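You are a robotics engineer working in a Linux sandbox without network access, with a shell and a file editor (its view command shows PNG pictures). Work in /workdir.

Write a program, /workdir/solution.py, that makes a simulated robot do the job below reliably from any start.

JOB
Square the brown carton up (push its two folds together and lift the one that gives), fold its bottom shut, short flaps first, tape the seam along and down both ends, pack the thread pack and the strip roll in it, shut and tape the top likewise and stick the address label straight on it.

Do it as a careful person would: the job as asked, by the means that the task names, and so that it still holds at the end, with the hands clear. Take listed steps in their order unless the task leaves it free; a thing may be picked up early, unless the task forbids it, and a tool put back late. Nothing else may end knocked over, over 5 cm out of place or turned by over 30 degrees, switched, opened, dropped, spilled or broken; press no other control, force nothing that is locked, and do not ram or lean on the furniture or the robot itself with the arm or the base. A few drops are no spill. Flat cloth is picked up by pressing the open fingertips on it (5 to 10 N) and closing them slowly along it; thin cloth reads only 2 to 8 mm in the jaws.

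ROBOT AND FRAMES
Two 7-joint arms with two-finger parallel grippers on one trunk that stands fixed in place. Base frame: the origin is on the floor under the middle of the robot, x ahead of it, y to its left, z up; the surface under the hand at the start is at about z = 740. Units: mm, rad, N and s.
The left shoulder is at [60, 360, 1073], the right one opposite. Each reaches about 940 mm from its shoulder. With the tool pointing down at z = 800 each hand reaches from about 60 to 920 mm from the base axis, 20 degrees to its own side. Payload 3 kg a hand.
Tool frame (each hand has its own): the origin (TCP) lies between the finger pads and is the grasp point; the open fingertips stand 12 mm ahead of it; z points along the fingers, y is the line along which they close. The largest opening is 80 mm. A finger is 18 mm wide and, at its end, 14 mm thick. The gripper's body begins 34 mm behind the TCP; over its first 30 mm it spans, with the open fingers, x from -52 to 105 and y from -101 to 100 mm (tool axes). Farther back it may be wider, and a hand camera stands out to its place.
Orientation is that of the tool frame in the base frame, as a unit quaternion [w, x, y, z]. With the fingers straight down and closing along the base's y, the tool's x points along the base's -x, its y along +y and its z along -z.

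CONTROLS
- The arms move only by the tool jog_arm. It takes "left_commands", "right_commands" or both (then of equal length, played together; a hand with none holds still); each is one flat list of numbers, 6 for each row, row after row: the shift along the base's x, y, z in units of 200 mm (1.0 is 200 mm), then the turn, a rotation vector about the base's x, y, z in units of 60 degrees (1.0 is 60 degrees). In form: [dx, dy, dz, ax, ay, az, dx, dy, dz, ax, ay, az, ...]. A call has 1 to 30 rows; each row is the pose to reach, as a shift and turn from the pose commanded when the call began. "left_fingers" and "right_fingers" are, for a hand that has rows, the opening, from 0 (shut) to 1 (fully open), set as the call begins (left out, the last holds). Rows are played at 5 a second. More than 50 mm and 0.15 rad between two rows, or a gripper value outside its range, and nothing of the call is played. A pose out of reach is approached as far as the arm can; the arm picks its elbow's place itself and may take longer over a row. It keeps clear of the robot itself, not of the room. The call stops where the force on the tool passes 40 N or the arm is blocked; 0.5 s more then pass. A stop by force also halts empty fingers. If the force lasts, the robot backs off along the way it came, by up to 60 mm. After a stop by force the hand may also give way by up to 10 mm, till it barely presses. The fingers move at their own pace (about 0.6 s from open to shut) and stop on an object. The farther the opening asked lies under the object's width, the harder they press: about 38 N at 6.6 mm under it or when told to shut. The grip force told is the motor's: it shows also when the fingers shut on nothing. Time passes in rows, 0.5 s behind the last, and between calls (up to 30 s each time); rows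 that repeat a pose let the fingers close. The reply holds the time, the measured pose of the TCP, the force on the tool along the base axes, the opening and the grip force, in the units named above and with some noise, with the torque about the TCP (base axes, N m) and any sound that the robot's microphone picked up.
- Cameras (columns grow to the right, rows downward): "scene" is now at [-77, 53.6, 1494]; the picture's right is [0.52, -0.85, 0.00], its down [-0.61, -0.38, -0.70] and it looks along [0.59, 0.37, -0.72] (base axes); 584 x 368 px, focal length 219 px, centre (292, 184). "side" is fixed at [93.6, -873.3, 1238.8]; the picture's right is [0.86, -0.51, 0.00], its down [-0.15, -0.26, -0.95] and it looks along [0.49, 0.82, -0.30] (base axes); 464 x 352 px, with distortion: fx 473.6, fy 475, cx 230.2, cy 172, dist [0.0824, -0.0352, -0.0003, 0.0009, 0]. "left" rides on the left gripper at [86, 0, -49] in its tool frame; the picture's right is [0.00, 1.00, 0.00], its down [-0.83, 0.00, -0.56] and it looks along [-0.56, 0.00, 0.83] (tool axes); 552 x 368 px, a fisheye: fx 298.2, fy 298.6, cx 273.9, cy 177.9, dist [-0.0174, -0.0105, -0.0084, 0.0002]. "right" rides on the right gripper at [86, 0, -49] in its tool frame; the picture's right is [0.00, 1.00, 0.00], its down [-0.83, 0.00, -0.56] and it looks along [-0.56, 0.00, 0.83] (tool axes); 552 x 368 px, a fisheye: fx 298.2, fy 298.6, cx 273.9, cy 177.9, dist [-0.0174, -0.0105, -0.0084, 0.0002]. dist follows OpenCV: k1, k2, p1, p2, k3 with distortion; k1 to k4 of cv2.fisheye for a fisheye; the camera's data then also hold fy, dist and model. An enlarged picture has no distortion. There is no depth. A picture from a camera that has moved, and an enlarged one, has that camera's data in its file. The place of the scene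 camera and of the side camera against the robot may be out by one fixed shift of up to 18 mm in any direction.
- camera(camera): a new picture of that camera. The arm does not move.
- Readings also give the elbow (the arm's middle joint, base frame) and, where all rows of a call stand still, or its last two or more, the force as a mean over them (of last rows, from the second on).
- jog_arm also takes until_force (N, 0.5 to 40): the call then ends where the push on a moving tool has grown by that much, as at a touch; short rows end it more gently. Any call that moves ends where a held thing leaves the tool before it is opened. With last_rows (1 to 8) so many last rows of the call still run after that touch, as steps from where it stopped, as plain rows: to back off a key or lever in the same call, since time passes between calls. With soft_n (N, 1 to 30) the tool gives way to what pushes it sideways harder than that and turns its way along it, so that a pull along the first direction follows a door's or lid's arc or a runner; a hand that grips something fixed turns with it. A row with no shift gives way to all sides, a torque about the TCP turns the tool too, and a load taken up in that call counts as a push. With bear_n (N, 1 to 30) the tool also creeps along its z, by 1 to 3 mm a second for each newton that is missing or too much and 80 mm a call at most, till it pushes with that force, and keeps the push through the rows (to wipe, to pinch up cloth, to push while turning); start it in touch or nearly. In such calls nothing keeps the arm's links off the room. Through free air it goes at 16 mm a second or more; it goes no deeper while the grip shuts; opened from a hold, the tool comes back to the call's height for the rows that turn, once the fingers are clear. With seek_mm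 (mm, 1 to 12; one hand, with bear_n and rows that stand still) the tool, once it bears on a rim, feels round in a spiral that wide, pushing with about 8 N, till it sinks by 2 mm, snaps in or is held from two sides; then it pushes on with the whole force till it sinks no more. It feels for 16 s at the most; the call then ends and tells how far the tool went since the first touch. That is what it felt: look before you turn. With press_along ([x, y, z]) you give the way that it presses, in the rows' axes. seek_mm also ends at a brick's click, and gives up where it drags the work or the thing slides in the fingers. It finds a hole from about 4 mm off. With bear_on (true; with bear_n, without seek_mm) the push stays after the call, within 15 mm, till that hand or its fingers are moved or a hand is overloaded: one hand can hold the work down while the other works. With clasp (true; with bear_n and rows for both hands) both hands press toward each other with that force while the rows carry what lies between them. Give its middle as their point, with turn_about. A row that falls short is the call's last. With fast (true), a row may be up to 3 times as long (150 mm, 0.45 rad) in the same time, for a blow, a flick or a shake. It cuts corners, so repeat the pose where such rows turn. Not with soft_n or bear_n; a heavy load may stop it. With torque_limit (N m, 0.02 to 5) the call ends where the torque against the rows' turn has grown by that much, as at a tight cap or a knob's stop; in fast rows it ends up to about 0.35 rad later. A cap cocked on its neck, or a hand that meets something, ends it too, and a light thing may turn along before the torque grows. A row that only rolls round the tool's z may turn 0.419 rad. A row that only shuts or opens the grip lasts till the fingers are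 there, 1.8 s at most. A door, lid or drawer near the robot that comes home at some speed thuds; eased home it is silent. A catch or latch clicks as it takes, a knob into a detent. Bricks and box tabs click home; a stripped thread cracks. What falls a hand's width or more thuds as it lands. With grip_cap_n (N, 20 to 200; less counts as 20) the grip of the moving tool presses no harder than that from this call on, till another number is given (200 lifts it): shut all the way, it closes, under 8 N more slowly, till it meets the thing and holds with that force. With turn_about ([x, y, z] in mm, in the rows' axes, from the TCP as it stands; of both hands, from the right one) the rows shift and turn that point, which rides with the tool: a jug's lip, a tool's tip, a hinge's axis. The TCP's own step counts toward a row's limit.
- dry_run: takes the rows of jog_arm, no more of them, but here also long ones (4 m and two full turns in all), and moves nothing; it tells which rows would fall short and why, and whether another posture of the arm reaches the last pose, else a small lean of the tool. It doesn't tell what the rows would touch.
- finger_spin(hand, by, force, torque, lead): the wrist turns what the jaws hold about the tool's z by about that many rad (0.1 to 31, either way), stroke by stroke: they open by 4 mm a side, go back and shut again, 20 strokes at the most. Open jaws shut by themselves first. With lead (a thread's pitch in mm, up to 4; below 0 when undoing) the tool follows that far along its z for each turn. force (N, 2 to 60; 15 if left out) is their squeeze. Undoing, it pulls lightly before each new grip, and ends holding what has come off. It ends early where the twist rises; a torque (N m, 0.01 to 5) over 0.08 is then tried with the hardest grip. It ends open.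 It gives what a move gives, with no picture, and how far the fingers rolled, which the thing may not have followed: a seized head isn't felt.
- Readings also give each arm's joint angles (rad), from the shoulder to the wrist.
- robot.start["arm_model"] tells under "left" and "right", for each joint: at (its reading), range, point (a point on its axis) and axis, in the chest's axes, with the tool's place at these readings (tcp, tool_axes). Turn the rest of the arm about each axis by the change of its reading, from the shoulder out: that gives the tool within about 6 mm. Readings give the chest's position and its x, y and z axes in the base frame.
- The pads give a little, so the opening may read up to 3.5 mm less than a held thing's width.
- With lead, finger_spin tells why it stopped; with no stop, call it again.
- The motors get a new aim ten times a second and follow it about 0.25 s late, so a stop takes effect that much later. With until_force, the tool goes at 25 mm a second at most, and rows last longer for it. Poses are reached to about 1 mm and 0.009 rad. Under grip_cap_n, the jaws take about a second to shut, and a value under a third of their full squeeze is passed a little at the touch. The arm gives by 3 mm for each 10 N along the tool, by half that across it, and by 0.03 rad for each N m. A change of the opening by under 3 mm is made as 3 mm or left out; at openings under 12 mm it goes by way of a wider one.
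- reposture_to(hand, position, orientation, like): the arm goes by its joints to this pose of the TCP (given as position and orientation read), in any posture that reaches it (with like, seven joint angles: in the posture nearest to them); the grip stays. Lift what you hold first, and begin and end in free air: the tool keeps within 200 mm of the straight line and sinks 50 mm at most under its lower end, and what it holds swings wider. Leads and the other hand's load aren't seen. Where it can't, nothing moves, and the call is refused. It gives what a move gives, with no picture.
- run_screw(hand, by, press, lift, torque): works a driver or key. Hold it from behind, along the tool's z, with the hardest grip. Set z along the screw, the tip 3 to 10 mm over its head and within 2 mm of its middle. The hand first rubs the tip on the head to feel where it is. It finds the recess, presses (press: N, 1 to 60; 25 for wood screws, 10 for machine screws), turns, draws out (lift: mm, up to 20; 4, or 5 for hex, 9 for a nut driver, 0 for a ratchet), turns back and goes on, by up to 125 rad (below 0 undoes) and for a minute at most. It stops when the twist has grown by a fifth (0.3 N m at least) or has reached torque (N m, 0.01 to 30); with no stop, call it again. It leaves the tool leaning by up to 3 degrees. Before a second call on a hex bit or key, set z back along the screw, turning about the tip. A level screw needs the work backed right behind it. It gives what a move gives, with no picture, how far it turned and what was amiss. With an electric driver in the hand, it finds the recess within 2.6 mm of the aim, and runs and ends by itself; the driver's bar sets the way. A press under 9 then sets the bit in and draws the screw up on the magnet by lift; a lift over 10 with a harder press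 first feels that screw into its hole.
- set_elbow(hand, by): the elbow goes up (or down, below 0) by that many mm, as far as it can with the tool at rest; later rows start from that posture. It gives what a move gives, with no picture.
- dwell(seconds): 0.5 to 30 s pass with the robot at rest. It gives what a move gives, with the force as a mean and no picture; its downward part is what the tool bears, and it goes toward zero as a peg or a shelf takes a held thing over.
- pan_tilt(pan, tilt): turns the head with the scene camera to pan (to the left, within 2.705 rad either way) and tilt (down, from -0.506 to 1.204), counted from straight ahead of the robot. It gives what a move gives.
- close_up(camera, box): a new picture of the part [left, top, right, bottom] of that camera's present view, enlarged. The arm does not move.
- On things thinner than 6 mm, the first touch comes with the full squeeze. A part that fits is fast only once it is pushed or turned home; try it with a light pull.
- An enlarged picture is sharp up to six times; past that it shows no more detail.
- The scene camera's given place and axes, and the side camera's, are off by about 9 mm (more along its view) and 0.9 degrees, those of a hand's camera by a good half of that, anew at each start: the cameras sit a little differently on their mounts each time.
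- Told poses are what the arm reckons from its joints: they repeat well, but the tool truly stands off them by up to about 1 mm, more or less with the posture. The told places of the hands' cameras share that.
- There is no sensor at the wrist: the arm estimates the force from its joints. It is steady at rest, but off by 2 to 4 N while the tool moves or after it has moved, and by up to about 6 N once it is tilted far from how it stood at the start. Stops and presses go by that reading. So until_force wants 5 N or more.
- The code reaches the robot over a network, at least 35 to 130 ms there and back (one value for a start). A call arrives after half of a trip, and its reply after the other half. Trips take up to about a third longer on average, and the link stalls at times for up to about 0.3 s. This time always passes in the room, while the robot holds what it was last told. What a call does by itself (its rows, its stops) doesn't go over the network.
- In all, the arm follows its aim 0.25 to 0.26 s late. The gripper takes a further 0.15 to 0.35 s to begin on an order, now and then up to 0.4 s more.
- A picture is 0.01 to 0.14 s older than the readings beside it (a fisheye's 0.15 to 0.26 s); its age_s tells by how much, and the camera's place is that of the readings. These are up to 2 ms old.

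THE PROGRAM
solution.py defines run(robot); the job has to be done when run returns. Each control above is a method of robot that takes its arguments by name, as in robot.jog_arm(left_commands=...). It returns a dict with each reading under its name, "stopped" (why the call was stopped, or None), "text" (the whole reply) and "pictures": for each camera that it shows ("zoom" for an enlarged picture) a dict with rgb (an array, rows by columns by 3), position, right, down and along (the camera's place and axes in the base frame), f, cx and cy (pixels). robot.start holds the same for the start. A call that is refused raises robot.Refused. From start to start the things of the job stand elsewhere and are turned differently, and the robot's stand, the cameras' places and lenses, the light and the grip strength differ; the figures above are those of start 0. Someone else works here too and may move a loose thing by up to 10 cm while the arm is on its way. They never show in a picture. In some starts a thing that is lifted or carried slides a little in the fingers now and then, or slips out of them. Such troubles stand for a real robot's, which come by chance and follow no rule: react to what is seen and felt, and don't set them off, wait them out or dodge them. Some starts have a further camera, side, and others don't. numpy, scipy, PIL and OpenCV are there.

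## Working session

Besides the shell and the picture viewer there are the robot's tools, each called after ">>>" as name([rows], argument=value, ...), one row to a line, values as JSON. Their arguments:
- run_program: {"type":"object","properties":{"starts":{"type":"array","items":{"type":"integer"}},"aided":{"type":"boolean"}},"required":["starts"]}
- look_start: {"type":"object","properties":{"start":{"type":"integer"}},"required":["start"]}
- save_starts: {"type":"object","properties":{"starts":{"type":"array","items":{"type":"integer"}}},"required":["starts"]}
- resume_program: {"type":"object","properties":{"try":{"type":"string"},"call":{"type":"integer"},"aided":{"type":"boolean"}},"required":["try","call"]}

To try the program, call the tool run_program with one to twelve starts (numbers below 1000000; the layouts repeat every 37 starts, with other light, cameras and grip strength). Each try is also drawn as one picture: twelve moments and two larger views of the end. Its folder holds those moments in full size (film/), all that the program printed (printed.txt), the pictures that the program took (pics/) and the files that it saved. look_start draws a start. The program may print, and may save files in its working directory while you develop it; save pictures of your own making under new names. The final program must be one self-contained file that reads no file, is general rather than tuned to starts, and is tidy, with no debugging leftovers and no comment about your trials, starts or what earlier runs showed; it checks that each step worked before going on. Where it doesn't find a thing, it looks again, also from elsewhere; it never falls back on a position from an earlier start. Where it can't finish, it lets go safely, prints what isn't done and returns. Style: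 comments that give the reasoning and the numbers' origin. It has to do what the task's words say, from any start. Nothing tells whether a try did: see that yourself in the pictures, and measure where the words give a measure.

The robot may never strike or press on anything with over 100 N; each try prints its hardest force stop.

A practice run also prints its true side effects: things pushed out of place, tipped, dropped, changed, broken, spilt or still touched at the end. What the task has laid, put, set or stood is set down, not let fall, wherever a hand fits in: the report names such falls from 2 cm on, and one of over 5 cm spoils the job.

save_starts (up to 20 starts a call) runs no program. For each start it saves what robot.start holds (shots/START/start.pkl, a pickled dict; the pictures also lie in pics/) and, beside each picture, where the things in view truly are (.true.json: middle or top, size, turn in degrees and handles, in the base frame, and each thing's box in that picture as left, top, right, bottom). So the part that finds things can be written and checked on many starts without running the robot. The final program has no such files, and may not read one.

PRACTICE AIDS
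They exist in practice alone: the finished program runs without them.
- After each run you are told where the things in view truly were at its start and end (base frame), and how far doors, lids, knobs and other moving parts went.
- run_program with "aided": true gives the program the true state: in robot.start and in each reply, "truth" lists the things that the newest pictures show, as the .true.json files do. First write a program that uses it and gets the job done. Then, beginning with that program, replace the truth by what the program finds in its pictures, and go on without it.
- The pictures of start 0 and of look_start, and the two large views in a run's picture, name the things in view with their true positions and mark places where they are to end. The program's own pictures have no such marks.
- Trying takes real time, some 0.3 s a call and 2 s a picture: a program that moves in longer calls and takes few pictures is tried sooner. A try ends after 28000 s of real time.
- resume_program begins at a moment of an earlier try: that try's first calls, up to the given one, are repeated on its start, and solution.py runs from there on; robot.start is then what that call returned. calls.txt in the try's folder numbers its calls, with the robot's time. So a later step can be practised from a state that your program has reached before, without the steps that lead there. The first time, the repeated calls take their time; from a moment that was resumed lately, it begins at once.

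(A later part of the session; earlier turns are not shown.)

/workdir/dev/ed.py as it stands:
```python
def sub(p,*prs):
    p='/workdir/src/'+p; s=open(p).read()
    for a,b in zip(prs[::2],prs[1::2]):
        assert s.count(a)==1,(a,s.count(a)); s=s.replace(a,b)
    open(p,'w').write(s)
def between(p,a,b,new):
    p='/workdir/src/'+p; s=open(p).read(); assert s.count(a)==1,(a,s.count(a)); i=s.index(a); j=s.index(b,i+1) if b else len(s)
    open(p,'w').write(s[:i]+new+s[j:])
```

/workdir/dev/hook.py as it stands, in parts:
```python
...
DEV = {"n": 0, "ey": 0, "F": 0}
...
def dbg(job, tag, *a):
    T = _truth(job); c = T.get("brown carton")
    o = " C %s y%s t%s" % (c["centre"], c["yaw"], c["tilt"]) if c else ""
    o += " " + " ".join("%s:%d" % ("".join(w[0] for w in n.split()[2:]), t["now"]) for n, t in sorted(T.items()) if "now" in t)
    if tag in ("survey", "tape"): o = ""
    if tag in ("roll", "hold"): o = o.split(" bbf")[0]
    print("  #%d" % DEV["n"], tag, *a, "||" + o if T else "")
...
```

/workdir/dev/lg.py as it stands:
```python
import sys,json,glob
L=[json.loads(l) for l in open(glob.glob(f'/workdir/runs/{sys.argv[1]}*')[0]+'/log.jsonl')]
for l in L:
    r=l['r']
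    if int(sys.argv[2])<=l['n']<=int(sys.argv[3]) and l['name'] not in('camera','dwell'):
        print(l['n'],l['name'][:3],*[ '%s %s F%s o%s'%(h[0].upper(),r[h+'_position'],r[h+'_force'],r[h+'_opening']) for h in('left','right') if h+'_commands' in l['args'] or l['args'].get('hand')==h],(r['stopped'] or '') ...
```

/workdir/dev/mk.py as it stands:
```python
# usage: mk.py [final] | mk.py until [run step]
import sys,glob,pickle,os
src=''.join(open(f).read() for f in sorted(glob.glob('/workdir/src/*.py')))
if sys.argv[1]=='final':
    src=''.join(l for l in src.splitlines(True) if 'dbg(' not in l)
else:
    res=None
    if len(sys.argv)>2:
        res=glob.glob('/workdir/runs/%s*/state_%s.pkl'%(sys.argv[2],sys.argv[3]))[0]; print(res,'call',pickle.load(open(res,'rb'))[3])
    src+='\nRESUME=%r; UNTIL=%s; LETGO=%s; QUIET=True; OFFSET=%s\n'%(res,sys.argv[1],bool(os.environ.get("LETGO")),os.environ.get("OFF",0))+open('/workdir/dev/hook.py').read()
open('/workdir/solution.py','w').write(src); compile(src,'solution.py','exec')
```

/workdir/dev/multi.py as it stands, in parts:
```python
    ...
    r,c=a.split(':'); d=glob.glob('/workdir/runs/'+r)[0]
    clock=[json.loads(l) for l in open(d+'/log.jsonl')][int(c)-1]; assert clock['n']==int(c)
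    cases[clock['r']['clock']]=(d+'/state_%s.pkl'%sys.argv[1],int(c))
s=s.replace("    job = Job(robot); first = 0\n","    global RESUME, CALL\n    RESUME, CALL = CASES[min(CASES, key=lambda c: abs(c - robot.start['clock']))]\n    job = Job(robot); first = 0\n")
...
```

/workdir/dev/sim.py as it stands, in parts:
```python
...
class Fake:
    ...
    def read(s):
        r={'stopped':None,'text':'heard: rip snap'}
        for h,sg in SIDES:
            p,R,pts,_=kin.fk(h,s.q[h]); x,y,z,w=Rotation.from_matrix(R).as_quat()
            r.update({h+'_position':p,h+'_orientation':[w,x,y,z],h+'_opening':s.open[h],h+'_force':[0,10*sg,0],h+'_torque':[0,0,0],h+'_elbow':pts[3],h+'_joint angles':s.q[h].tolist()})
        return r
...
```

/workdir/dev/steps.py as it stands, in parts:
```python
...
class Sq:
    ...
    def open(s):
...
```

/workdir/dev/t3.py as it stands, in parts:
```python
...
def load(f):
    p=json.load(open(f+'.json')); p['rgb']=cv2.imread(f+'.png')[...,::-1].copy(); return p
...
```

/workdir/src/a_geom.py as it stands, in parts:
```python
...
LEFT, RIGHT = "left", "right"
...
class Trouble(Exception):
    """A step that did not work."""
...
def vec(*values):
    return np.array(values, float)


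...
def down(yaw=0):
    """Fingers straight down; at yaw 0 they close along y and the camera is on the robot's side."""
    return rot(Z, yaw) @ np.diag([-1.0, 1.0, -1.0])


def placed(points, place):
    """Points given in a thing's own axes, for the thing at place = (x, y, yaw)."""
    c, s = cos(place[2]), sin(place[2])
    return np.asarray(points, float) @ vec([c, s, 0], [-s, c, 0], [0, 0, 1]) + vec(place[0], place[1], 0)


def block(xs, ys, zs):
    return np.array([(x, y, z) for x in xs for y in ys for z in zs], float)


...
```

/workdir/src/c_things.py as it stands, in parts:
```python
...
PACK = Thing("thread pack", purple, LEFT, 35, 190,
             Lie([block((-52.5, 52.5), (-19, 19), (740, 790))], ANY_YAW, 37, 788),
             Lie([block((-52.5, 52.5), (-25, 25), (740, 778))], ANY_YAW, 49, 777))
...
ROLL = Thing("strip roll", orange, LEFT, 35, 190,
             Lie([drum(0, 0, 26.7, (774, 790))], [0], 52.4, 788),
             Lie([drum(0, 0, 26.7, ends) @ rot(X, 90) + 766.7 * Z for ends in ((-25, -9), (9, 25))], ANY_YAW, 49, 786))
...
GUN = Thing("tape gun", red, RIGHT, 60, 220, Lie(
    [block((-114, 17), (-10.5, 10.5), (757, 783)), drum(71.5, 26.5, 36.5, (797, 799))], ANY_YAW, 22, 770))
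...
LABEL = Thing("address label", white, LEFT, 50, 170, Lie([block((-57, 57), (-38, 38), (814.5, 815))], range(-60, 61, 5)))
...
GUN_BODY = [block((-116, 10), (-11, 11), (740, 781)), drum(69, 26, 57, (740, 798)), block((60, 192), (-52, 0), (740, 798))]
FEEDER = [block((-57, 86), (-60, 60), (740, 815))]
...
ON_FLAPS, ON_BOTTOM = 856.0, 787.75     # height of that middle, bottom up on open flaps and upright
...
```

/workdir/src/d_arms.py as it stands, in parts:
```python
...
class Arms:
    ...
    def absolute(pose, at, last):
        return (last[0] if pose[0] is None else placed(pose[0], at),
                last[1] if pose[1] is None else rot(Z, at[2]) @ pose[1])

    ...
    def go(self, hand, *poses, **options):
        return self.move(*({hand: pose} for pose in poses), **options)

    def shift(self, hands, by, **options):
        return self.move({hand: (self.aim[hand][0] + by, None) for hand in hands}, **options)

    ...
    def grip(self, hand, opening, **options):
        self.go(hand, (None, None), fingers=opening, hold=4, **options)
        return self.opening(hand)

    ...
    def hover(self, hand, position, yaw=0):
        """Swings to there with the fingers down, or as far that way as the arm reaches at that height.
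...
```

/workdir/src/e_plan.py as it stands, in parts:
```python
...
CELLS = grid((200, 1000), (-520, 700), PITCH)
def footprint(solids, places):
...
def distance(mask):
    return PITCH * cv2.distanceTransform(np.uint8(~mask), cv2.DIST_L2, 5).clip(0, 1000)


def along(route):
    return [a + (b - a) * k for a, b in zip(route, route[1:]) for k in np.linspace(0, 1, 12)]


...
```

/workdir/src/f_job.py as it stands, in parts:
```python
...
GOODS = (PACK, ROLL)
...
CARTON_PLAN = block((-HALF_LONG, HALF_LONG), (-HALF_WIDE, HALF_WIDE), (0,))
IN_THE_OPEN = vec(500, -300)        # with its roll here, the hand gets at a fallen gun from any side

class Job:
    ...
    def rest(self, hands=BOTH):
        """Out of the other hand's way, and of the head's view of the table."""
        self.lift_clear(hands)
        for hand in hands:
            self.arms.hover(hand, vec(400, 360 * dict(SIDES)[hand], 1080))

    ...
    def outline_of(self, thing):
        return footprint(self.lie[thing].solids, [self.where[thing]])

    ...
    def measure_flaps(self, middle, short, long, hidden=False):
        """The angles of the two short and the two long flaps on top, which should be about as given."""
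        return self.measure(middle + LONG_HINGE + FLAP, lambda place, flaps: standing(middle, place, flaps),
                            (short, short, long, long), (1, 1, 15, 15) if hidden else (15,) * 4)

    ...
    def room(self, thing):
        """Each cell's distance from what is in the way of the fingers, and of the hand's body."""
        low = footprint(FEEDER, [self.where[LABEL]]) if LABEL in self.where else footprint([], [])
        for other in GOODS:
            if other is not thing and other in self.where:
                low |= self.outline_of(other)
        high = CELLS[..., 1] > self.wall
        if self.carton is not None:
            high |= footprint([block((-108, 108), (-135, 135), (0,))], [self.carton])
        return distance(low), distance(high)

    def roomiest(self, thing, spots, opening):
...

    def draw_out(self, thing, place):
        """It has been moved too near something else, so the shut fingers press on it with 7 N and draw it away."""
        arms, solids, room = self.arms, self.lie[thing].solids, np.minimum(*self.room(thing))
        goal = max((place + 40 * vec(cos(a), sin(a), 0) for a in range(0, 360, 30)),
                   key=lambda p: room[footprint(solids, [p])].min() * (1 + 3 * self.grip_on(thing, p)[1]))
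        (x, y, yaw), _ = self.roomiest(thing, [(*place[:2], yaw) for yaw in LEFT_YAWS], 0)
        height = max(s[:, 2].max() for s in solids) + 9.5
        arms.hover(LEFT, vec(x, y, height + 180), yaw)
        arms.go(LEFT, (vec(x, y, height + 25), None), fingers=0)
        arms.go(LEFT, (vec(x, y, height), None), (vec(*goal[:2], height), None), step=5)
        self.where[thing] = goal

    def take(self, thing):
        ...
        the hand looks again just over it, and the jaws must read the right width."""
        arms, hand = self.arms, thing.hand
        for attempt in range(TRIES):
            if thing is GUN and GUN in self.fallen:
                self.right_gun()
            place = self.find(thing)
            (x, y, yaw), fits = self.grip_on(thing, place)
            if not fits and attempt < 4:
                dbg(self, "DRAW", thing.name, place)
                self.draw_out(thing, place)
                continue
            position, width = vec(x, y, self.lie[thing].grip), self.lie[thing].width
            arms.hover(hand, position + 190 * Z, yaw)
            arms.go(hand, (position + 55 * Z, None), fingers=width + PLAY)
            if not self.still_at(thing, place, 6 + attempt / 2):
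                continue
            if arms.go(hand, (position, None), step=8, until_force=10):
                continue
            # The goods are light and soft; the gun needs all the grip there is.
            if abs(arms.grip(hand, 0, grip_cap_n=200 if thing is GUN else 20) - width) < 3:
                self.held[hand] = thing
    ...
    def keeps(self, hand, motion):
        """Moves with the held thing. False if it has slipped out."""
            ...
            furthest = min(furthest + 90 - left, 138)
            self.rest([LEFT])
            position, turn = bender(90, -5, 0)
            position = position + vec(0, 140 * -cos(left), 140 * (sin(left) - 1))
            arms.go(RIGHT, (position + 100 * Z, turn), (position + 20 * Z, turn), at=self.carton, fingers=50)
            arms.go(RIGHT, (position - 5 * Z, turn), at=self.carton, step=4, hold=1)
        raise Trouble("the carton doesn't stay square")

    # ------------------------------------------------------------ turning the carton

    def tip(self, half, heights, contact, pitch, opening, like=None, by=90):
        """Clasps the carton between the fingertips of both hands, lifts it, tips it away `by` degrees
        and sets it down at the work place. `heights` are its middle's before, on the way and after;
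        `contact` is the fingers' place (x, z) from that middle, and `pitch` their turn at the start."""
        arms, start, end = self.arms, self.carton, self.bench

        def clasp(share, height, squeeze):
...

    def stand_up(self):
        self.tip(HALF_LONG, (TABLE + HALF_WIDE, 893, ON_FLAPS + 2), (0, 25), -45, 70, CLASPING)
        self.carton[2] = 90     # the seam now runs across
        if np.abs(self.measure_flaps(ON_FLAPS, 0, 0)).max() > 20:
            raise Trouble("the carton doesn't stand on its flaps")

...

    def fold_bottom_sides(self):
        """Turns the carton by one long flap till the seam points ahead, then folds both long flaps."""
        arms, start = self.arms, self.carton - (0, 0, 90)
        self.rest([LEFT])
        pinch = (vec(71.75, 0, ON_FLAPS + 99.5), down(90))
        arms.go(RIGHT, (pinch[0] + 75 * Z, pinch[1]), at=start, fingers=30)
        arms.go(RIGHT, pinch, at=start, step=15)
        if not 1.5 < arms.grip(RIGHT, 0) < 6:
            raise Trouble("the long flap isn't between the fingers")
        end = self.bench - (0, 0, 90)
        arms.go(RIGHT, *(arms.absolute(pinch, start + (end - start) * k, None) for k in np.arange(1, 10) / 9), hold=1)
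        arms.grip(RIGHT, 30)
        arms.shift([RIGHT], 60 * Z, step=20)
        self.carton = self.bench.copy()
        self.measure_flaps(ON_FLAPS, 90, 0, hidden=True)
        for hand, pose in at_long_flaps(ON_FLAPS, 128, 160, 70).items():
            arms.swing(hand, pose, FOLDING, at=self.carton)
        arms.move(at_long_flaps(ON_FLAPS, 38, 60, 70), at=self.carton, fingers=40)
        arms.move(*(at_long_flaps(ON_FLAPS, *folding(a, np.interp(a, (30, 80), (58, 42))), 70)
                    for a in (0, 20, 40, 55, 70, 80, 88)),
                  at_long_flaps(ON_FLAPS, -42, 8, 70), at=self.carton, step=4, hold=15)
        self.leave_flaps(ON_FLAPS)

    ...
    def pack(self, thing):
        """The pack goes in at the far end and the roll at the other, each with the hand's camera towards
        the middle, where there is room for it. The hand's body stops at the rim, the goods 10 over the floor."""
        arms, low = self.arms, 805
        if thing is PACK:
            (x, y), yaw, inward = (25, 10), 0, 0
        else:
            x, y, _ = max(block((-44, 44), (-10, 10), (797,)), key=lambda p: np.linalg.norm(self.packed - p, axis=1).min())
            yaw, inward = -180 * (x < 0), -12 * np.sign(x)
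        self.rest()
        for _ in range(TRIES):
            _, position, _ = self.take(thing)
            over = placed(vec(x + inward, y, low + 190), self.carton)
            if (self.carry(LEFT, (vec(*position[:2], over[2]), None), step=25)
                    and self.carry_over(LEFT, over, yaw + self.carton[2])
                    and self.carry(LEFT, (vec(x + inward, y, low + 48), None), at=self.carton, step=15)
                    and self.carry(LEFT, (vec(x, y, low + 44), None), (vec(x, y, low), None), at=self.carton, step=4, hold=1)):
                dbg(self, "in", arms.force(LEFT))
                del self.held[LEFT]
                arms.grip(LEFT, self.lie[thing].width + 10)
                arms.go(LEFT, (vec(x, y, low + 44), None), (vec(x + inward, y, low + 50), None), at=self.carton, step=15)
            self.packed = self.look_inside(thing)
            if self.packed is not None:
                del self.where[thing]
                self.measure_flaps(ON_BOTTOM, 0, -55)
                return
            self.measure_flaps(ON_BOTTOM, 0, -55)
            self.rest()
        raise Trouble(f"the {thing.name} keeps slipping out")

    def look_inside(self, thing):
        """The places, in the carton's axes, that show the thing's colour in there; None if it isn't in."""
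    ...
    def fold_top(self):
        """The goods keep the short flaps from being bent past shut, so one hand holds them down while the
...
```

```bash
cd /workdir; cp -r src /tmp/src_bak_5; cat > /tmp/e.py <<'E'
exec(open('dev/ed.py').read())
sub('f_job.py',
'''IN_THE_OPEN = vec(500, -300) ''','''FLAPS_PLAN = block((-108, 108), (-135, 135), (0,))      # with the long flaps spread
IN_THE_OPEN = vec(500, -300) ''',
'''        """Each cell's distance from what is in the way of the fingers, and of the hand's body."""''',
'''        """Each cell's distance from what is in the way of the fingers, and of the hand's body; negative inside it."""''',
'''            high |= footprint([block((-108, 108), (-135, 135), (0,))], [self.carton])
        return distance(low), distance(high)
''','''            high |= footprint([FLAPS_PLAN], [self.carton])
        return [distance(mask) - distance(~mask) for mask in (low, high)]
''',
'''    def draw_out(self, thing, place):
''','''    def make_room(self, thing):
        """Slides the open carton aside, if that gives the hand more room over the thing. Its body needs 115."""
        if self.carton is None:
            return False
        taken = footprint(GUN_BODY, [self.where[GUN]]) | footprint(FEEDER, [self.where[LABEL]])
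        for goods in GOODS:
            if goods in self.where:
                taken |= self.outline_of(goods) & (distance(footprint([CARTON_PLAN], [self.carton])) > 12)
        away = np.linalg.norm(CELLS - self.where[thing][:2], axis=2)

        def merit(place):
            return min(away[footprint([FLAPS_PLAN], [place])].min(), 115) - np.linalg.norm(place - self.carton) / 20

        # A little towards the robot, to pass what lies behind it; the hand that measures it needs 275 on its left.
        places = [vec(self.bench[0] - 15, y, 0) for y in np.arange(-180, self.wall - 275, 20)]
        best = max((p for p in places if not (footprint([CARTON_PLAN], along([self.carton, p])) & taken).any()),
                   key=merit, default=self.carton)
        dbg(self, "ROOM", self.where[thing], self.carton, best, merit(self.carton), merit(best))
        if merit(best) < merit(self.carton) + 10:
            return False
        self.slide_open(best)
        return True

    def draw_out(self, thing, place):
''',
'''                dbg(self, "DRAW", thing.name, place)
                self.draw_out(thing, place)
                continue
''','''                dbg(self, "DRAW", thing.name, place)
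                if not self.make_room(thing):
                    self.draw_out(thing, place)
                continue
''',
'''    def fold_bottom_sides(self):
        """Turns the carton by one long flap till the seam points ahead, then folds both long flaps."""
        arms, start = self.arms, self.carton - (0, 0, 90)
        self.rest([LEFT])
        pinch = (vec(71.75, 0, ON_FLAPS + 99.5), down(90))
        arms.go(RIGHT, (pinch[0] + 75 * Z, pinch[1]), at=start, fingers=30)
        arms.go(RIGHT, pinch, at=start, step=15)
        if not 1.5 < arms.grip(RIGHT, 0) < 6:
            raise Trouble("the long flap isn't between the fingers")
        end = self.bench - (0, 0, 90)
        arms.go(RIGHT, *(arms.absolute(pinch, start + (end - start) * k, None) for k in np.arange(1, 10) / 9), hold=1)
        arms.grip(RIGHT, 30)
        arms.shift([RIGHT], 60 * Z, step=20)
        self.carton = self.bench.copy()
        self.measure_flaps(ON_FLAPS, 90, 0, hidden=True)
''','''    def fold_bottom_sides(self):
        """Turns the carton by one long flap till the seam points ahead, then folds both long flaps."""
        arms = self.arms
        self.rest([LEFT])
        self.slide(RIGHT, (vec(0, -71.75, ON_FLAPS + 99.5), down()), 30, self.bench)
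        self.measure_flaps(ON_FLAPS, 90, 0, hidden=True)
''',
'''    def stand_up(self):
''','''    def slide(self, hand, pinch, opening, goal):
        """Pinches an upright flap, the pose being given in the carton's axes, and slides the carton by it."""
        arms, start = self.arms, self.carton
        arms.go(hand, (pinch[0] + 75 * Z, pinch[1]), at=start, fingers=opening)
        arms.go(hand, pinch, at=start, step=15)
        if not 1.5 < arms.grip(hand, 0) < 6:
            raise Trouble("the flap isn't between the fingers")
        arms.go(hand, *(arms.absolute(pinch, start + (goal - start) * k, None) for k in np.arange(1, 10) / 9), step=20, hold=1)
        arms.grip(hand, opening)
        arms.shift([hand], 60 * Z, step=20)
        self.carton = goal.copy()

    def slide_open(self, goal):
        """Slides the upright, open carton by its far short flap."""
        pinch = (vec(101.75, 0, ON_BOTTOM + 95.5), down(-90))
        self.rest()
        self.arms.hover(LEFT, placed(pinch[0] + 130 * Z, self.carton), self.carton[2] - 90)
        self.slide(LEFT, pinch, 60, goal)
        self.measure_flaps(ON_BOTTOM, 0, -55)
        self.rest()

    def stand_up(self):
''',
'''            self.packed = self.look_inside(thing)
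            if self.packed is not None:
                del self.where[thing]
                self.measure_flaps(ON_BOTTOM, 0, -55)
                return
            self.measure_flaps(ON_BOTTOM, 0, -55)
            self.rest()
        raise''','''            self.packed = self.look_inside(thing)
            self.measure_flaps(ON_BOTTOM, 0, -55)
            if self.packed is not None:
                del self.where[thing]
                if np.linalg.norm((self.carton - self.bench) * (1, 1, 3)) > 25:
                    self.slide_open(self.bench)
                return
            self.rest()
            self.make_room(thing)       # it may have fallen where a flap hides it
        raise''',
'''    # ------------------------------------------------------------ turning the carton''','''    # ------------------------------------------------------------ moving the carton''')
E
python3 /tmp/e.py; cat dev/drops.py; cat dev/hook.py | head -80; python3 dev/lg.py 120_start1023 486 506 | cut -c1-150
```

```text
def drop_at(job, arms, kind, middle):
    top = middle + LONG_HINGE + 1.75; end = HALF_LONG + 8.5
    if kind == 'ready': pass
    elif kind == 'rise1': job.carry(RIGHT, GUN_RISING[-1], step=30)
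    elif kind == 'rise0': job.carry(RIGHT, *GUN_RISING[:1:-1], step=30)
    elif kind == 'far': job.carry(RIGHT, gun_pose(vec(end + 25, 0, top + 60), -15), at=job.carton)
    elif kind == 'far2': job.carry(RIGHT, gun_pose(vec(end + 25, -110, top + 70), -20), at=job.carton)
    elif kind == 'farlow': job.carry(RIGHT, gun_pose(vec(end + 25, 0, top + 60), -15), gun_pose(vec(end + 19, 0, top - 42), -15), at=job.carton)
    elif kind == 'back': job.carry(RIGHT, gun_pose(vec(50, -150, 985), -5), at=job.bench)
    elif kind == 'back2': job.carry(RIGHT, gun_pose(vec(70, -200, 983), -15), at=job.bench)
    if RIGHT in job.held:
        arms.go(RIGHT, (None, None), fingers=60, hold=4)
        del job.held[RIGHT]; job.fallen.add(GUN); job.where[GUN] = vec(*arms.pose(RIGHT)[0][:2], 0)
    print("DROP", kind, "@", DEV["n"], "t=%.0f" % arms.now["clock"])

def drops(job, arms, kinds, middle):
    job.middle = middle
    job.rest(); job.fetch_gun()
    for kind in kinds:
        drop_at(job, arms, kind, middle)
        job.rest(); job.fetch_gun()
        print("RECOVERED", kind)
    job.return_gun()
_wrap("draw_gun", lambda job, r, roll, *a: print("  #%d DRAW" % DEV["n"], roll, job.arms.force(RIGHT)))
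_wrap("flip_gun", lambda job, r, *a: print("  #%d FLIP" % DEV["n"]))
_wrap("topple_gun", lambda job, r, *a: print("  #%d TOPPLE" % DEV["n"]))
_wrap("tip", lambda job, r, *a, **k: k.get("by") == 0 and print("  #%d REALIGN" % DEV["n"]))


# ================= dev hook =================
import pickle, json, sys, time
np.set_printoptions(precision=1, suppress=True, linewidth=200)
_call = Arms.call
DEV = {"n": 0, "ey": 0, "F": 0}
def _logged(self, name, **k):
    try: r = _call(self, name, **k); DEV["n"] += 1
    except self.robot.Refused as e: print('  REFUSED after #%d' % DEV['n'], name, k.get('hand'), k.get('position'), e); raise
    DEV["ey"] = max(DEV["ey"], self.now["left_elbow"][1])
    with open("log.jsonl", "a") as f:
        f.write(json.dumps({"n": DEV["n"], "name": name, "args": k, "r": {a: b for a, b in r.items() if a not in ("pictures", "arm_model")}}, default=lambda o: np.asarray(o).tolist()) + "\n")
    keep = [l for l in r["text"].split("\n") if not l.startswith(("clock", "left_", "right_", "chest", "head pan", "left joints", "right joints", "stops so far", "hardest", "taken", "heard: rip")) and "f, cx and cy" not in l]
    keep = [l for l in keep if "as much as was asked" not in l]
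    if name == "reposture_to" and np.abs(np.subtract(k["like"], r[k["hand"] + "_joint angles"])).max() > 0.25: print("  #%d POSTURE" % DEV["n"], k["hand"], np.round(k["like"], 2).tolist(), r[k["hand"] + "_joint angles"])
    if keep: print("  #%d" % DEV["n"], name, " | ".join(keep)[:220])
    if self.now["left_elbow"][1] > 402 and name != "camera": print("  #%d ELBOW" % DEV["n"], self.now["left_elbow"], self.now["left_position"])
    return r
Arms.call = _logged
def _keep_aims(name):
    old = getattr(Arms, name)
    def new(self, *a, **k):
        try: return old(self, *a, **k)
        finally: DEV.setdefault("aims", {})[DEV["n"]] = dict(self.aim); pickle.dump(DEV["aims"], open("aims.pkl", "wb"))
    setattr(Arms, name, new)
_keep_aims("move"); _keep_aims("swing")
def _truth(job): return {t["name"]: t for t in job.arms.now.get("truth", [])}
def dbg(job, tag, *a):
    T = _truth(job); c = T.get("brown carton")
    o = " C %s y%s t%s" % (c["centre"], c["yaw"], c["tilt"]) if c else ""
    o += " " + " ".join("%s:%d" % ("".join(w[0] for w in n.split()[2:]), t["now"]) for n, t in sorted(T.items()) if "now" in t)
    if tag in ("survey", "tape"): o = ""
    if tag in ("roll", "hold"): o = o.split(" bbf")[0]
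    print("  #%d" % DEV["n"], tag, *a, "||" + o if T else "")
def _wrap(name, f):
    old = getattr(Job, name)
    def new(self, *a, **k):
        r = old(self, *a, **k); f(self, r, *a, **k); return r
    setattr(Job, name, new)
_fit = fit
def fit(views, colour, shape, guess, doubt, *a, **k):
    r = _fit(views, colour, shape, guess, doubt, *a, **k); DEV["fit"] = r
    ims = []
    for v in views:
        im = np.clip(v.data["rgb"] * 1.4, 0, 255).astype(np.uint8); S = shape(r[0]); w, n = outline(v, S)
        for u, vv in v.pixels(w @ np.vstack(S)):
            if 0 <= u < im.shape[1] - 1 and 0 <= vv < im.shape[0] - 1: im[int(round(vv)), int(round(u))] = (0, 255, 0)
        ims.append(im)
    cv2.imwrite("fit_%03d.png" % DEV["n"], np.hstack(ims)[..., ::-1])
    return r
def _spot(job, r, thing, *a, **k):
    t = _truth(job).get({"carton": "brown carton", "tape gun": "red tape gun", "fallen tape gun": "red tape gun"}.get(thing.name, thing.name)); e = ""
    if t and r is not None:
        c = vec(*t["centre"][:2]); y = t["yaw"]
        if thing is FLAT: c = c + 70 * vec(cos(y), sin(y))
        if thing in (GUN, FALLEN_GUN): c = vec(*t["handles"][0][:2]) + 56 * vec(cos(y), sin(y))
        e = "err %s" % vec(*(r[:2] - c), wrap(r[2] - y, 90) if thing is not ROLL else 0)
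    print("  #%d spot" % DEV["n"], thing.name, r, "lie%d" % thing.lies.index(job.lie.get(thing, thing.lies[0])), "tilt%s" % (t and t.get("tilt")), "share %.2f" % DEV.get("fit", (0, 0))[1], e)
_wrap("spot", _spot)
def _keeps(job, r, hand, *a):
    if not r: print("  #%d SLIP" % DEV["n"], hand, job.arms.pose(hand)[0], job.arms.pose(hand)[1][:, 2], "after %.1f s" % (job.arms.now["clock"] - DEV.get("t0", 0)))
_wrap("keeps", _keeps)
_grip = Arms.grip
def _g(self, hand, opening, **k):
    r = _grip(self, hand, opening, **k)
    if "grip_cap_n" in k: DEV["t0"] = self.now["clock"]
    return r
Arms.grip = _g
for _n in ("calibrate",):
    _wrap(_n, lambda job, r, *a, _n=_n, **k: dbg(job, _n, DEV["fit"][0], "share %.2f" % DEV["fit"][1]))
def run(robot):
    job = Job(robot); first = 0
    if RESUME:
        job.arms.now.setdefault("arm_model", pickle.load(open("/workdir/shots/0/start.pkl", "rb"))["arm_model"])
        first, state, aim, DEV["n"] = pickle.load(open(RESUME, "rb"))
        for c, (t, m) in state.pop("cams").items(): job.cameras[c].tint, job.cameras[c].mount = t, m
        things = {t.name: t for t in (*THINGS, FALLEN_GUN)}
        state["where"] = {things[k]: v for k, v in state["where"].items()}
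        state["home"] = {things[k]: v for k, v in state.get("home", {}).items()}
488 rep L [399.7, 359.8, 1079.7] F[1.3, -0.6, -1.5] o79.8 
489 rep R [400.1, -360.1, 1080.3] F[-0.2, -0.9, 0.8] o80.2 
490 rep L [565.2, 419.1, 979.6] F[-0.2, 1.4, -0.3] o79.8 
491 jog L [565.0, 419.0, 979.8] F[-0.3, 1.0, -0.5] o79.8 
494 rep L [601.0, 420.0, 978.0] F[-2.8, -0.6, -0.8] o79.8 
495 jog L [600.1, 419.8, 842.8] F[0.1, 0.0, -0.4] o69.9 
498 jog L [599.9, 419.9, 788.3] F[1.0, 0.8, 1.3] o69.9 
499 jog L [599.8, 420.0, 788.0] F[1.1, 0.8, 1.3] o52.4 
500 jog L [600.1, 419.9, 812.9] F[0.5, 0.6, -2.2] o52.4 
501 jog L [600.3, 419.5, 994.9] F[-1.8, 1.1, -0.6] o52.4 
502 rep L [538.9, 217.7, 1003.8] F[-2.2, 1.0, -1.0] o37.6 stopped (left hand): the held thing left the tool; the comma
503 jog L [539.0, 218.5, 1004.4] F[0.1, 0.2, 0.0] o3.0 
505 rep L [518.3, 60.7, 1000.2] F[-0.3, 1.7, -0.3] o0.0 
506 jog L [511.4, 63.8, 990.4] F[-0.4, 1.2, 0.1] o79.8 
```

```bash
cd /workdir; sed -n 80,120p dev/hook.py; python3 - <<'E'
import pickle,glob,numpy as np
np.set_printoptions(precision=0,suppress=True)
for d in sorted(glob.glob('runs/120_*'))+['runs/118_start2023']:
    try: s=pickle.load(open(d+'/state_8.pkl','rb'))
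    except Exception as e: print(d,e); continue
    print(d[5:],s[3],'wall',s[1]['wall'],'bench',s[1]['bench'][0],{k[:5]:v for k,v in s[1]['where'].items() if k!='carton'})
E
```

```text
        state["home"] = {things[k]: v for k, v in state.get("home", {}).items()}
        state["lie"] = {t: t.lies[min(state.get("lie", {}).get(t.name, 0), len(t.lies) - 1)] for t in THINGS}; state["fallen"] = {things[k] for k in state.get("fallen", ())} | {FALLEN_GUN}
        state["held"] = {h: things[k] for h, k in state["held"].items()}
        job.__dict__.update(state); job.arms.aim = aim
    for i, (what, step) in enumerate(job.steps()):
        if i < first: continue
        if i > UNTIL: break
        state = {k: v for k, v in job.__dict__.items() if k not in ("arms", "cameras", "where", "held")}
        state["cams"] = {c: (v.tint, v.mount) for c, v in job.cameras.items()}
        state["where"] = {k.name: v for k, v in job.where.items()}
        state["home"] = {k.name: v for k, v in job.home.items()}
        state["lie"] = {t.name: t.lies.index(l) for t, l in job.lie.items()}; state["fallen"] = [t.name for t in job.fallen]
        state["held"] = {h: k.name for h, k in job.held.items()}
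        pickle.dump((i, state, job.arms.aim, DEV["n"]), open("state_%d.pkl" % i, "wb"))
        print("STEP", i, what, "@", DEV["n"], "t=%.0f" % job.arms.now["clock"], "ey %.0f" % DEV["ey"]); DEV["ey"] = 0
        try:
            step()
        except (Trouble, robot.Refused) as e:
            import traceback; traceback.print_exc(limit=-4, file=sys.stdout)
            print("FAILED", what, e, "@", DEV["n"])
            if LETGO: job.let_go()
            break
    if "after" in globals():
        try: after(job, job.arms)
        except (Trouble, robot.Refused) as e:
            import traceback; traceback.print_exc(limit=-4, file=sys.stdout); print("FAILED after", e, "@", DEV["n"])
    print(" " * 3000 if QUIET else "", "END @", DEV["n"], "ey %.0f" % DEV["ey"])
120_start1003 377 wall 536.0 bench 450.0 {'threa': array([768., 406.,   0.]), 'strip': array([637., 410.,   1.]), 'tape ': array([ 673., -420.,   35.]), 'addre': array([779., 259.,   4.])}
120_start1004 363 wall 536.0 bench 450.0 {'threa': array([559., 396.,  -0.]), 'strip': array([648., 351.,  -4.]), 'tape ': array([ 615., -444.,   34.]), 'addre': array([833., 250.,  -8.])}
120_start1007 372 wall 532.0 bench 450.0 {'threa': array([698., 312.,  63.]), 'strip': array([613., 368.,   1.]), 'tape ': array([ 695., -407.,   -0.]), 'addre': array([849., 241.,  -5.])}
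120_start1017 364 wall 636.0 bench 450.0 {'threa': array([557., 397.,   1.]), 'strip': array([729., 448.,   8.]), 'tape ': array([ 770., -288.,    6.]), 'addre': array([710., 310.,  -8.])}
120_start1020 432 wall 540.0 bench 450.0 {'threa': array([664., 247., -44.]), 'strip': array([604., 388.,  -5.]), 'tape ': array([ 780., -391.,   -4.]), 'addre': array([816., 272.,  -5.]), 'falle': array([ 470., -263.,  -10.])}
120_start1023 391 wall 580.0 bench 450.0 {'threa': array([685., 171.,   0.]), 'strip': array([600., 419.,  -4.]), 'tape ': array([ 725., -331.,  -10.]), 'addre': array([706., 319.,  24.])}
120_start2000 450 wall 540.0 bench 450.0 {'threa': array([638., 341.,   0.]), 'strip': array([720., 100.,  -1.]), 'tape ': array([ 731., -396.,   -1.]), 'addre': array([750., 266., -30.]), 'falle': array([ 468., -405.,   -5.])}
120_start2001 362 wall 584.0 bench 450.0 {'threa': array([557., 396.,  -0.]), 'strip': array([728., 387.,  -6.]), 'tape ': array([ 685., -364.,   18.]), 'addre': array([919., 324., -22.])}
120_start2008 331 wall 584.0 bench 450.0 {'threa': array([539., 451., -91.]), 'strip': array([732., 447.,   5.]), 'tape ': array([ 593., -326.,   -8.]), 'addre': array([777., 305.,   0.])}
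120_start2011 388 wall 536.0 bench 450.0 {'threa': array([557., 396.,  -0.]), 'strip': array([617., 309.,  -4.]), 'tape ': array([ 483., -332.,  -14.]), 'addre': array([725., 297., -10.])}
120_start2016 436 wall 632.0 bench 450.0 {'threa': array([557., 395.,   1.]), 'strip': array([732., 446.,   6.]), 'tape ': array([ 771., -288.,    6.]), 'addre': array([713., 308.,  -8.]), 'falle': array([ 559., -250.,  200.])}
120_start2024 403 wall 540.0 bench 450.0 {'threa': array([608., 378., -45.]), 'strip': array([701., 133.,   2.]), 'tape ': array([ 683., -373.,   -6.]), 'addre': array([725., 272., -26.])}
118_start2023 416 wall 536.0 bench 450.0 {'threa': array([653., 193., -90.]), 'strip': array([656., 348.,  -1.]), 'tape ': array([ 556., -370.,   -0.]), 'addre': array([766., 256.,  33.])}
```

```bash
cd /workdir; cat > dev/exp_goods.py <<'E'
def exp(job, arms):
    k = int(CALL) % 2
    DROPS = [{PACK: [(130, 0, 0), (0, 160, 0), (120, 100, -45)], ROLL: [(0, 150, 0), (135, 20, 0), (40, 125, 0)]},
             {PACK: [(128, 50, -90), (60, 135, 0), (-40, 165, -90)], ROLL: [(115, 115, 0), (-70, 150, 0), (130, -30, 0)]}][k]
    old = Job.carry_over
    def carry_over(self, hand, position, yaw):
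        todo = DROPS.get(self.held[hand])
        if todo:
            x, y, a = todo.pop(0); print("DROP", self.held[hand].name, x, y, a, "@", DEV["n"], "t=%.0f" % arms.now["clock"])
            return self.keeps(hand, lambda: (arms.hover(hand, vec(job.bench[0] + x, job.bench[1] + y, 1000), a), arms.grip(hand, 80), arms.grip(hand, 0)))
        return old(self, hand, position, yaw)
    Job.carry_over = carry_over
    job.pack(PACK); job.pack(ROLL); job.fold_top()
E
python3 dev/multi.py 8 120_start1023:391 120_start2011:388 < dev/exp_goods.py
```

```text
Traceback (most recent call last):
  File "/workdir/dev/multi.py", line 8, in <module>
    cases[clock['r']['clock']]=(d+'/state_%s.pkl'%sys.argv[1],int(c))
          ~~~~~~~~~~^^^^^^^^^
KeyError: 'clock'
```

>>> resume_program(try="120_start1023", call=391, aided=true)

```text
start 1023: the program ran to its end; ended at 888 s after 91 calls; force stops 0; side effects: none; picture: runs/121_start1023/film.png
truly, at the start (base frame, mm): brown carton middle [671.0, 47.0, 742.0], turned -82.0 degrees; thread pack middle [504.0, 389.0, 765.0], turned 107.0 degrees; brown carton inside top [632.0, 42.0, 813.0], turned -82.0 degrees; strip roll middle [456.0, 222.0, 765.0], turned 135.0 degrees; address label middle [706.0, 319.0, 815.0], turned -66.0 degrees; label feeder middle [730.0, 329.0, 777.0], turned -66.0 degrees; brown carton front bottom flap middle [590.0, 36.0, 742.0], turned to 0.0 degrees (shut 90.0, open 0.0); brown carton left bottom flap middle [590.0, 66.0, 748.0], turned to 0.0 degrees (shut 90.0, open 0.0); brown carton back bottom flap middle [610.0, -103.0, 751.0], turned to 0.0 degrees (shut 90.0, open 0.0); brown carton right bottom flap middle [618.0, -132.0, 744.0], turned to -0.0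 degrees (shut 90.0, open 0.0); brown carton left wall middle [666.0, 77.0, 748.0], turned to 2.0 degrees (shut 90.0, open 0.0); brown carton back wall middle [691.0, -91.0, 751.0], turned to 178.0 degrees (shut 90.0, open 0.0); brown carton right wall middle [695.0, -121.0, 744.0], turned to 2.0 degrees (shut 90.0, open 0.0)
truly, at the end (base frame, mm): brown carton middle [451.0, 132.0, 787.0], turned -1.0 degrees; thread pack middle [684.0, 172.0, 765.0], turned 180.0 degrees; brown carton inside top [450.0, 60.0, 748.0], turned -1.0 degrees; strip roll middle [600.0, 420.0, 765.0], turned 150.0 degrees; address label middle [706.0, 319.0, 815.0], turned -66.0 degrees; brown carton front top flap middle [451.0, 161.0, 854.0], turned to -53.0 degrees (shut 90.0, open 0.0); brown carton left top flap middle [349.0, 61.0, 865.0], turned to 0.2 degrees (shut 90.0, open 0.0); brown carton back top flap middle [450.0, -40.0, 854.0], turned to -53.1 degrees (shut 90.0, open 0.0); brown carton right top flap middle [552.0, 59.0, 865.0], turned to -0.0 degrees (shut 90.0, open 0.0); brown carton left wall middle [349.0, 61.0, 787.0], turned to 89.4 degrees (shut 90.0, open 0.0); brown carton front bottom flap middle [450.0, 96.0, 742.0], turned to 90.4 degrees (shut 90.0, open 0.0); orange border strip middle [612.0, -560.0, 751.0], turned -91.0 degrees; brown carton right wall middle [552.0, 59.0, 787.0], turned to 89.4 degrees (shut 90.0, open 0.0); brown carton left bottom flap middle [384.0, 61.0, 746.0], turned to 91.3 degrees (shut 90.0, open 0.0)
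truly, parts that move: brown carton front bottom flap turns from 90 (shut) to 0 (open) degrees: 0 at the start, 0 to 90.5 on the way, 90.4 at the end; brown carton left bottom flap turns from 90 (shut) to 0 (open) degrees: 0 at the start, 0 to 164.1 on the way, 91.3 at the end; brown carton back bottom flap turns from 90 (shut) to 0 (open) degrees: 0 at the start, 0 to 90.5 on the way, 90.4 at the end; brown carton right bottom flap turns from 90 (shut) to 0 (open) degrees: -0 at the start, -0 to 165.4 on the way, 91.7 at the end; brown carton left wall turns from 90 (shut) to 0 (open) degrees: 2 at the start, 2 to 134.6 on the way, 89.4 at the end; brown carton back wall turns from 90 (shut) to 0 (open) degrees: 178 at the start, 45.4 to 178 on the way, 90.6 at the end; brown carton right wall turns from 90 (shut) to 0 (open) degrees: 2 at the start, 2 to 134.6 on the way, 89.4 at the end; brown carton back top flap turns from 90 (shut) to 0 (open) degrees: 0 at the start, -97.8 to 1.1 on the way, -53.1 at the end
                                                                                                                                                                                                                                                                                                                                                                                                                                                                                                                                                                                                                                                                                                                                                                                                                                                                                                                                                                                                                                                                                                                                                                                                                                                                                                                                                                                                                        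                                                                                                                                                                                                                                                                                                                                                                                                                                                                                                                                                                                                                                                                                                                                                                                                                                                                                                                                                                                                                                                                                                                                                            END @ 91 ey 360
```

>>> resume_program(try="120_start2011", call=388, aided=true)

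```text
start 2011: the program ran to its end; ended at 867 s after 111 calls; force stops 0; side effects: none; picture: runs/122_start2011/film.png
truly, at the start (base frame, mm): thread pack middle [460.0, 223.0, 765.0], turned -54.0 degrees; brown carton inside top [538.0, 18.0, 813.0], turned -122.0 degrees; strip roll middle [413.0, 332.0, 765.0], turned 22.0 degrees; address label middle [726.0, 296.0, 815.0], turned -100.0 degrees; brown carton back top flap middle [566.0, -165.0, 751.0], turned to 0.0 degrees (shut 90.0, open 0.0); brown carton back wall middle [497.0, -121.0, 751.0], turned to 178.0 degrees (shut 90.0, open 0.0); brown carton right top flap middle [546.0, -188.0, 744.0], turned to -0.0 degrees (shut 90.0, open 0.0); brown carton right wall middle [481.0, -147.0, 744.0], turned to 2.0 degrees (shut 90.0, open 0.0); brown carton front top flap middle [641.0, -47.0, 742.0], turned to 0.0 degrees (shut 90.0, open 0.0); brown carton left top flap middle [653.0, -19.0, 748.0], turned to 0.0 degrees (shut 90.0, open 0.0); brown carton left wall middle [588.0, 22.0, 748.0], turned to 2.0 degrees (shut 90.0, open 0.0); brown carton back bottom flap middle [428.0, -78.0, 751.0], turned to 0.0 degrees (shut 90.0, open 0.0); brown carton right bottom flap middle [415.0, -105.0, 744.0], turned to -0.0 degrees (shut 90.0, open 0.0); carton leaflet middle [844.0, -33.0, 873.0], turned -79.0 degrees; brown carton front bottom flap middle [503.0, 40.0, 742.0], turned to 0.0 degrees (shut 90.0, open 0.0); brown carton left bottom flap middle [522.0, 64.0, 748.0], turned to 0.0 degrees (shut 90.0, open 0.0)
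truly, at the end (base frame, mm): brown carton middle [451.0, 132.0, 787.0], turned 0.0 degrees; thread pack middle [557.0, 396.0, 765.0], turned 0.0 degrees; brown carton inside top [451.0, 60.0, 748.0], turned 0.0 degrees; strip roll middle [616.0, 308.0, 765.0], turned 37.0 degrees; address label middle [726.0, 296.0, 815.0], turned -100.0 degrees; brown carton front top flap middle [451.0, 160.0, 855.0], turned to -53.0 degrees (shut 90.0, open 0.0); red tape gun middle [528.0, -325.0, 769.0], turned -14.0 degrees; brown carton left top flap middle [350.0, 60.0, 865.0], turned to 0.0 degrees (shut 90.0, open 0.0); brown carton back top flap middle [452.0, -40.0, 855.0], turned to -52.8 degrees (shut 90.0, open 0.0); brown carton right top flap middle [554.0, 59.0, 865.0], turned to 0.0 degrees (shut 90.0, open 0.0); brown carton left wall middle [350.0, 60.0, 787.0], turned to 89.1 degrees (shut 90.0, open 0.0); brown carton front bottom flap middle [451.0, 96.0, 742.0], turned to 90.4 degrees (shut 90.0, open 0.0); brown carton right wall middle [554.0, 59.0, 787.0], turned to 89.1 degrees (shut 90.0, open 0.0); orange border strip middle [562.0, -610.0, 751.0], turned -91.0 degrees; brown carton left bottom flap middle [386.0, 61.0, 747.0], turned to 91.6 degrees (shut 90.0, open 0.0)
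truly, parts that move: brown carton back top flap turns from 90 (shut) to 0 (open) degrees: 0 at the start, -97.5 to 1 on the way, -52.8 at the end; brown carton back wall turns from 90 (shut) to 0 (open) degrees: 178 at the start, 45.7 to 178 on the way, 90.9 at the end; brown carton right top flap turns from 90 (shut) to 0 (open) degrees: -0 at the start, -0 to -0 on the way, 0 at the end; brown carton right wall turns from 90 (shut) to 0 (open) degrees: 2 at the start, 2 to 134.3 on the way, 89.1 at the end; brown carton front top flap turns from 90 (shut) to 0 (open) degrees: 0 at the start, -97.8 to 0.6 on the way, -53 at the end; brown carton left top flap turns from 90 (shut) to 0 (open) degrees: 0 at the start, 0 to 0 on the way, 0 at the end; brown carton left wall turns from 90 (shut) to 0 (open) degrees: 2 at the start, 2 to 134.3 on the way, 89.1 at the end; brown carton back bottom flap turns from 90 (shut) to 0 (open) degrees: 0 at the start, -0.1 to 90.6 on the way, 90.5 at the end
                                                                                                                                                                                                                                                                                                                                                                                                                                                                                                                                                                                                                                                                                                                                                                                                                                                                                                                                                                                                                                                                                                                                                                                                                                                                                                                                                                                                                                           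                                                                                                                                                                                                                                                                                                                                                                                                                                                                                                                                                                                                                                                                                                                                                                                                                                                                                                                                                                                                                                                                                                                                        END @ 111 ey 360
```

```bash
cd /workdir; python3 - <<'E'
s=open('dev/multi.py').read()
s=s.replace("""    clock=[json.loads(l) for l in open(d+'/log.jsonl')][int(c)-1]; assert clock['n']==int(c)
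""","""    clock=[l for l in map(json.loads,open(d+'/log.jsonl')) if l['n']<=int(c) and 'clock' in l['r']][-1]
""")
open('dev/multi.py','w').write(s)
E
python3 dev/multi.py 8 120_start1023:391 120_start2011:388 < dev/exp_goods.py && grep ^CASES solution.py
```

```text
CASES={770.0: ('/workdir/runs/120_start1023/state_8.pkl', 391), 736.6: ('/workdir/runs/120_start2011/state_8.pkl', 388)}
```

>>> resume_program(try="120_start1023", call=391, aided=true)

```text
start 1023: the program ran to its end; ended at 1505 s after 405 calls; force stops 0; side effects: none; picture: runs/123_start1023/film.png
truly, at the start (base frame, mm): brown carton middle [671.0, 47.0, 742.0], turned -82.0 degrees; thread pack middle [504.0, 389.0, 765.0], turned 107.0 degrees; brown carton inside top [632.0, 42.0, 813.0], turned -82.0 degrees; strip roll middle [456.0, 222.0, 765.0], turned 135.0 degrees; address label middle [706.0, 319.0, 815.0], turned -66.0 degrees; label feeder middle [730.0, 329.0, 777.0], turned -66.0 degrees; brown carton front bottom flap middle [590.0, 36.0, 742.0], turned to 0.0 degrees (shut 90.0, open 0.0); brown carton left bottom flap middle [590.0, 66.0, 748.0], turned to 0.0 degrees (shut 90.0, open 0.0); brown carton back bottom flap middle [610.0, -103.0, 751.0], turned to 0.0 degrees (shut 90.0, open 0.0); brown carton right bottom flap middle [618.0, -132.0, 744.0], turned to -0.0 degrees (shut 90.0, open 0.0); brown carton left wall middle [666.0, 77.0, 748.0], turned to 2.0 degrees (shut 90.0, open 0.0); brown carton back wall middle [691.0, -91.0, 751.0], turned to 178.0 degrees (shut 90.0, open 0.0); brown carton right wall middle [695.0, -121.0, 744.0], turned to 2.0 degrees (shut 90.0, open 0.0)
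truly, at the end (base frame, mm): brown carton middle [449.0, 132.0, 787.0], turned 0.0 degrees; thread pack middle [491.0, 69.0, 772.0], turned 0.0 degrees; address label middle [706.0, 319.0, 815.0], turned -66.0 degrees; brown carton front top flap middle [449.0, 105.0, 857.0], turned to 47.5 degrees (shut 90.0, open 0.0); brown carton back top flap middle [450.0, 15.0, 856.0], turned to 49.3 degrees (shut 90.0, open 0.0); brown carton right top flap middle [516.0, 59.0, 831.0], turned to 87.1 degrees (shut 90.0, open 0.0); brown carton left top flap middle [384.0, 60.0, 831.0], turned to 86.9 degrees (shut 90.0, open 0.0); brown carton back wall middle [450.0, -12.0, 787.0], turned to 90.6 degrees (shut 90.0, open 0.0); brown carton right wall middle [552.0, 60.0, 787.0], turned to 89.4 degrees (shut 90.0, open 0.0); brown carton left wall middle [348.0, 60.0, 787.0], turned to 89.4 degrees (shut 90.0, open 0.0); brown carton back bottom flap middle [450.0, 24.0, 742.0], turned to 90.2 degrees (shut 90.0, open 0.0); brown carton front bottom flap middle [449.0, 96.0, 742.0], turned to 90.2 degrees (shut 90.0, open 0.0)
truly, parts that move: brown carton front bottom flap turns from 90 (shut) to 0 (open) degrees: 0 at the start, 0 to 90.4 on the way, 90.2 at the end; brown carton left bottom flap turns from 90 (shut) to 0 (open) degrees: 0 at the start, 0 to 91.3 on the way, 89.8 at the end; brown carton back bottom flap turns from 90 (shut) to 0 (open) degrees: 0 at the start, 0 to 90.4 on the way, 90.2 at the end; brown carton right bottom flap turns from 90 (shut) to 0 (open) degrees: -0 at the start, -0 to 91.7 on the way, 89.8 at the end; brown carton left wall turns from 90 (shut) to 0 (open) degrees: 2 at the start, 2 to 89.4 on the way, 89.4 at the end; brown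 carton back wall turns from 90 (shut) to 0 (open) degrees: 178 at the start, 90.6 to 178 on the way, 90.6 at the end; brown carton right wall turns from 90 (shut) to 0 (open) degrees: 2 at the start, 2 to 89.4 on the way, 89.4 at the end; brown carton back top flap turns from 90 (shut) to 0 (open) degrees: -53.1 at the start, -76.8 to 90.3 on the way, 49.3 at the end
                                                                                                                                                                                                                                                                                                                                                                                                                                                                                                                                                                                                                                                                                                                                                                                                                                                                                                                                                                                                                                                                                                                                                                                                                                                                                                                                                                                                                                                                                                                                                                                                                                                                                                                                                                                                                                                                                                                                                                                                                                                                                                             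                                                                                                                                                                                                                                                                                                                                                                                                                                                                                   END
```

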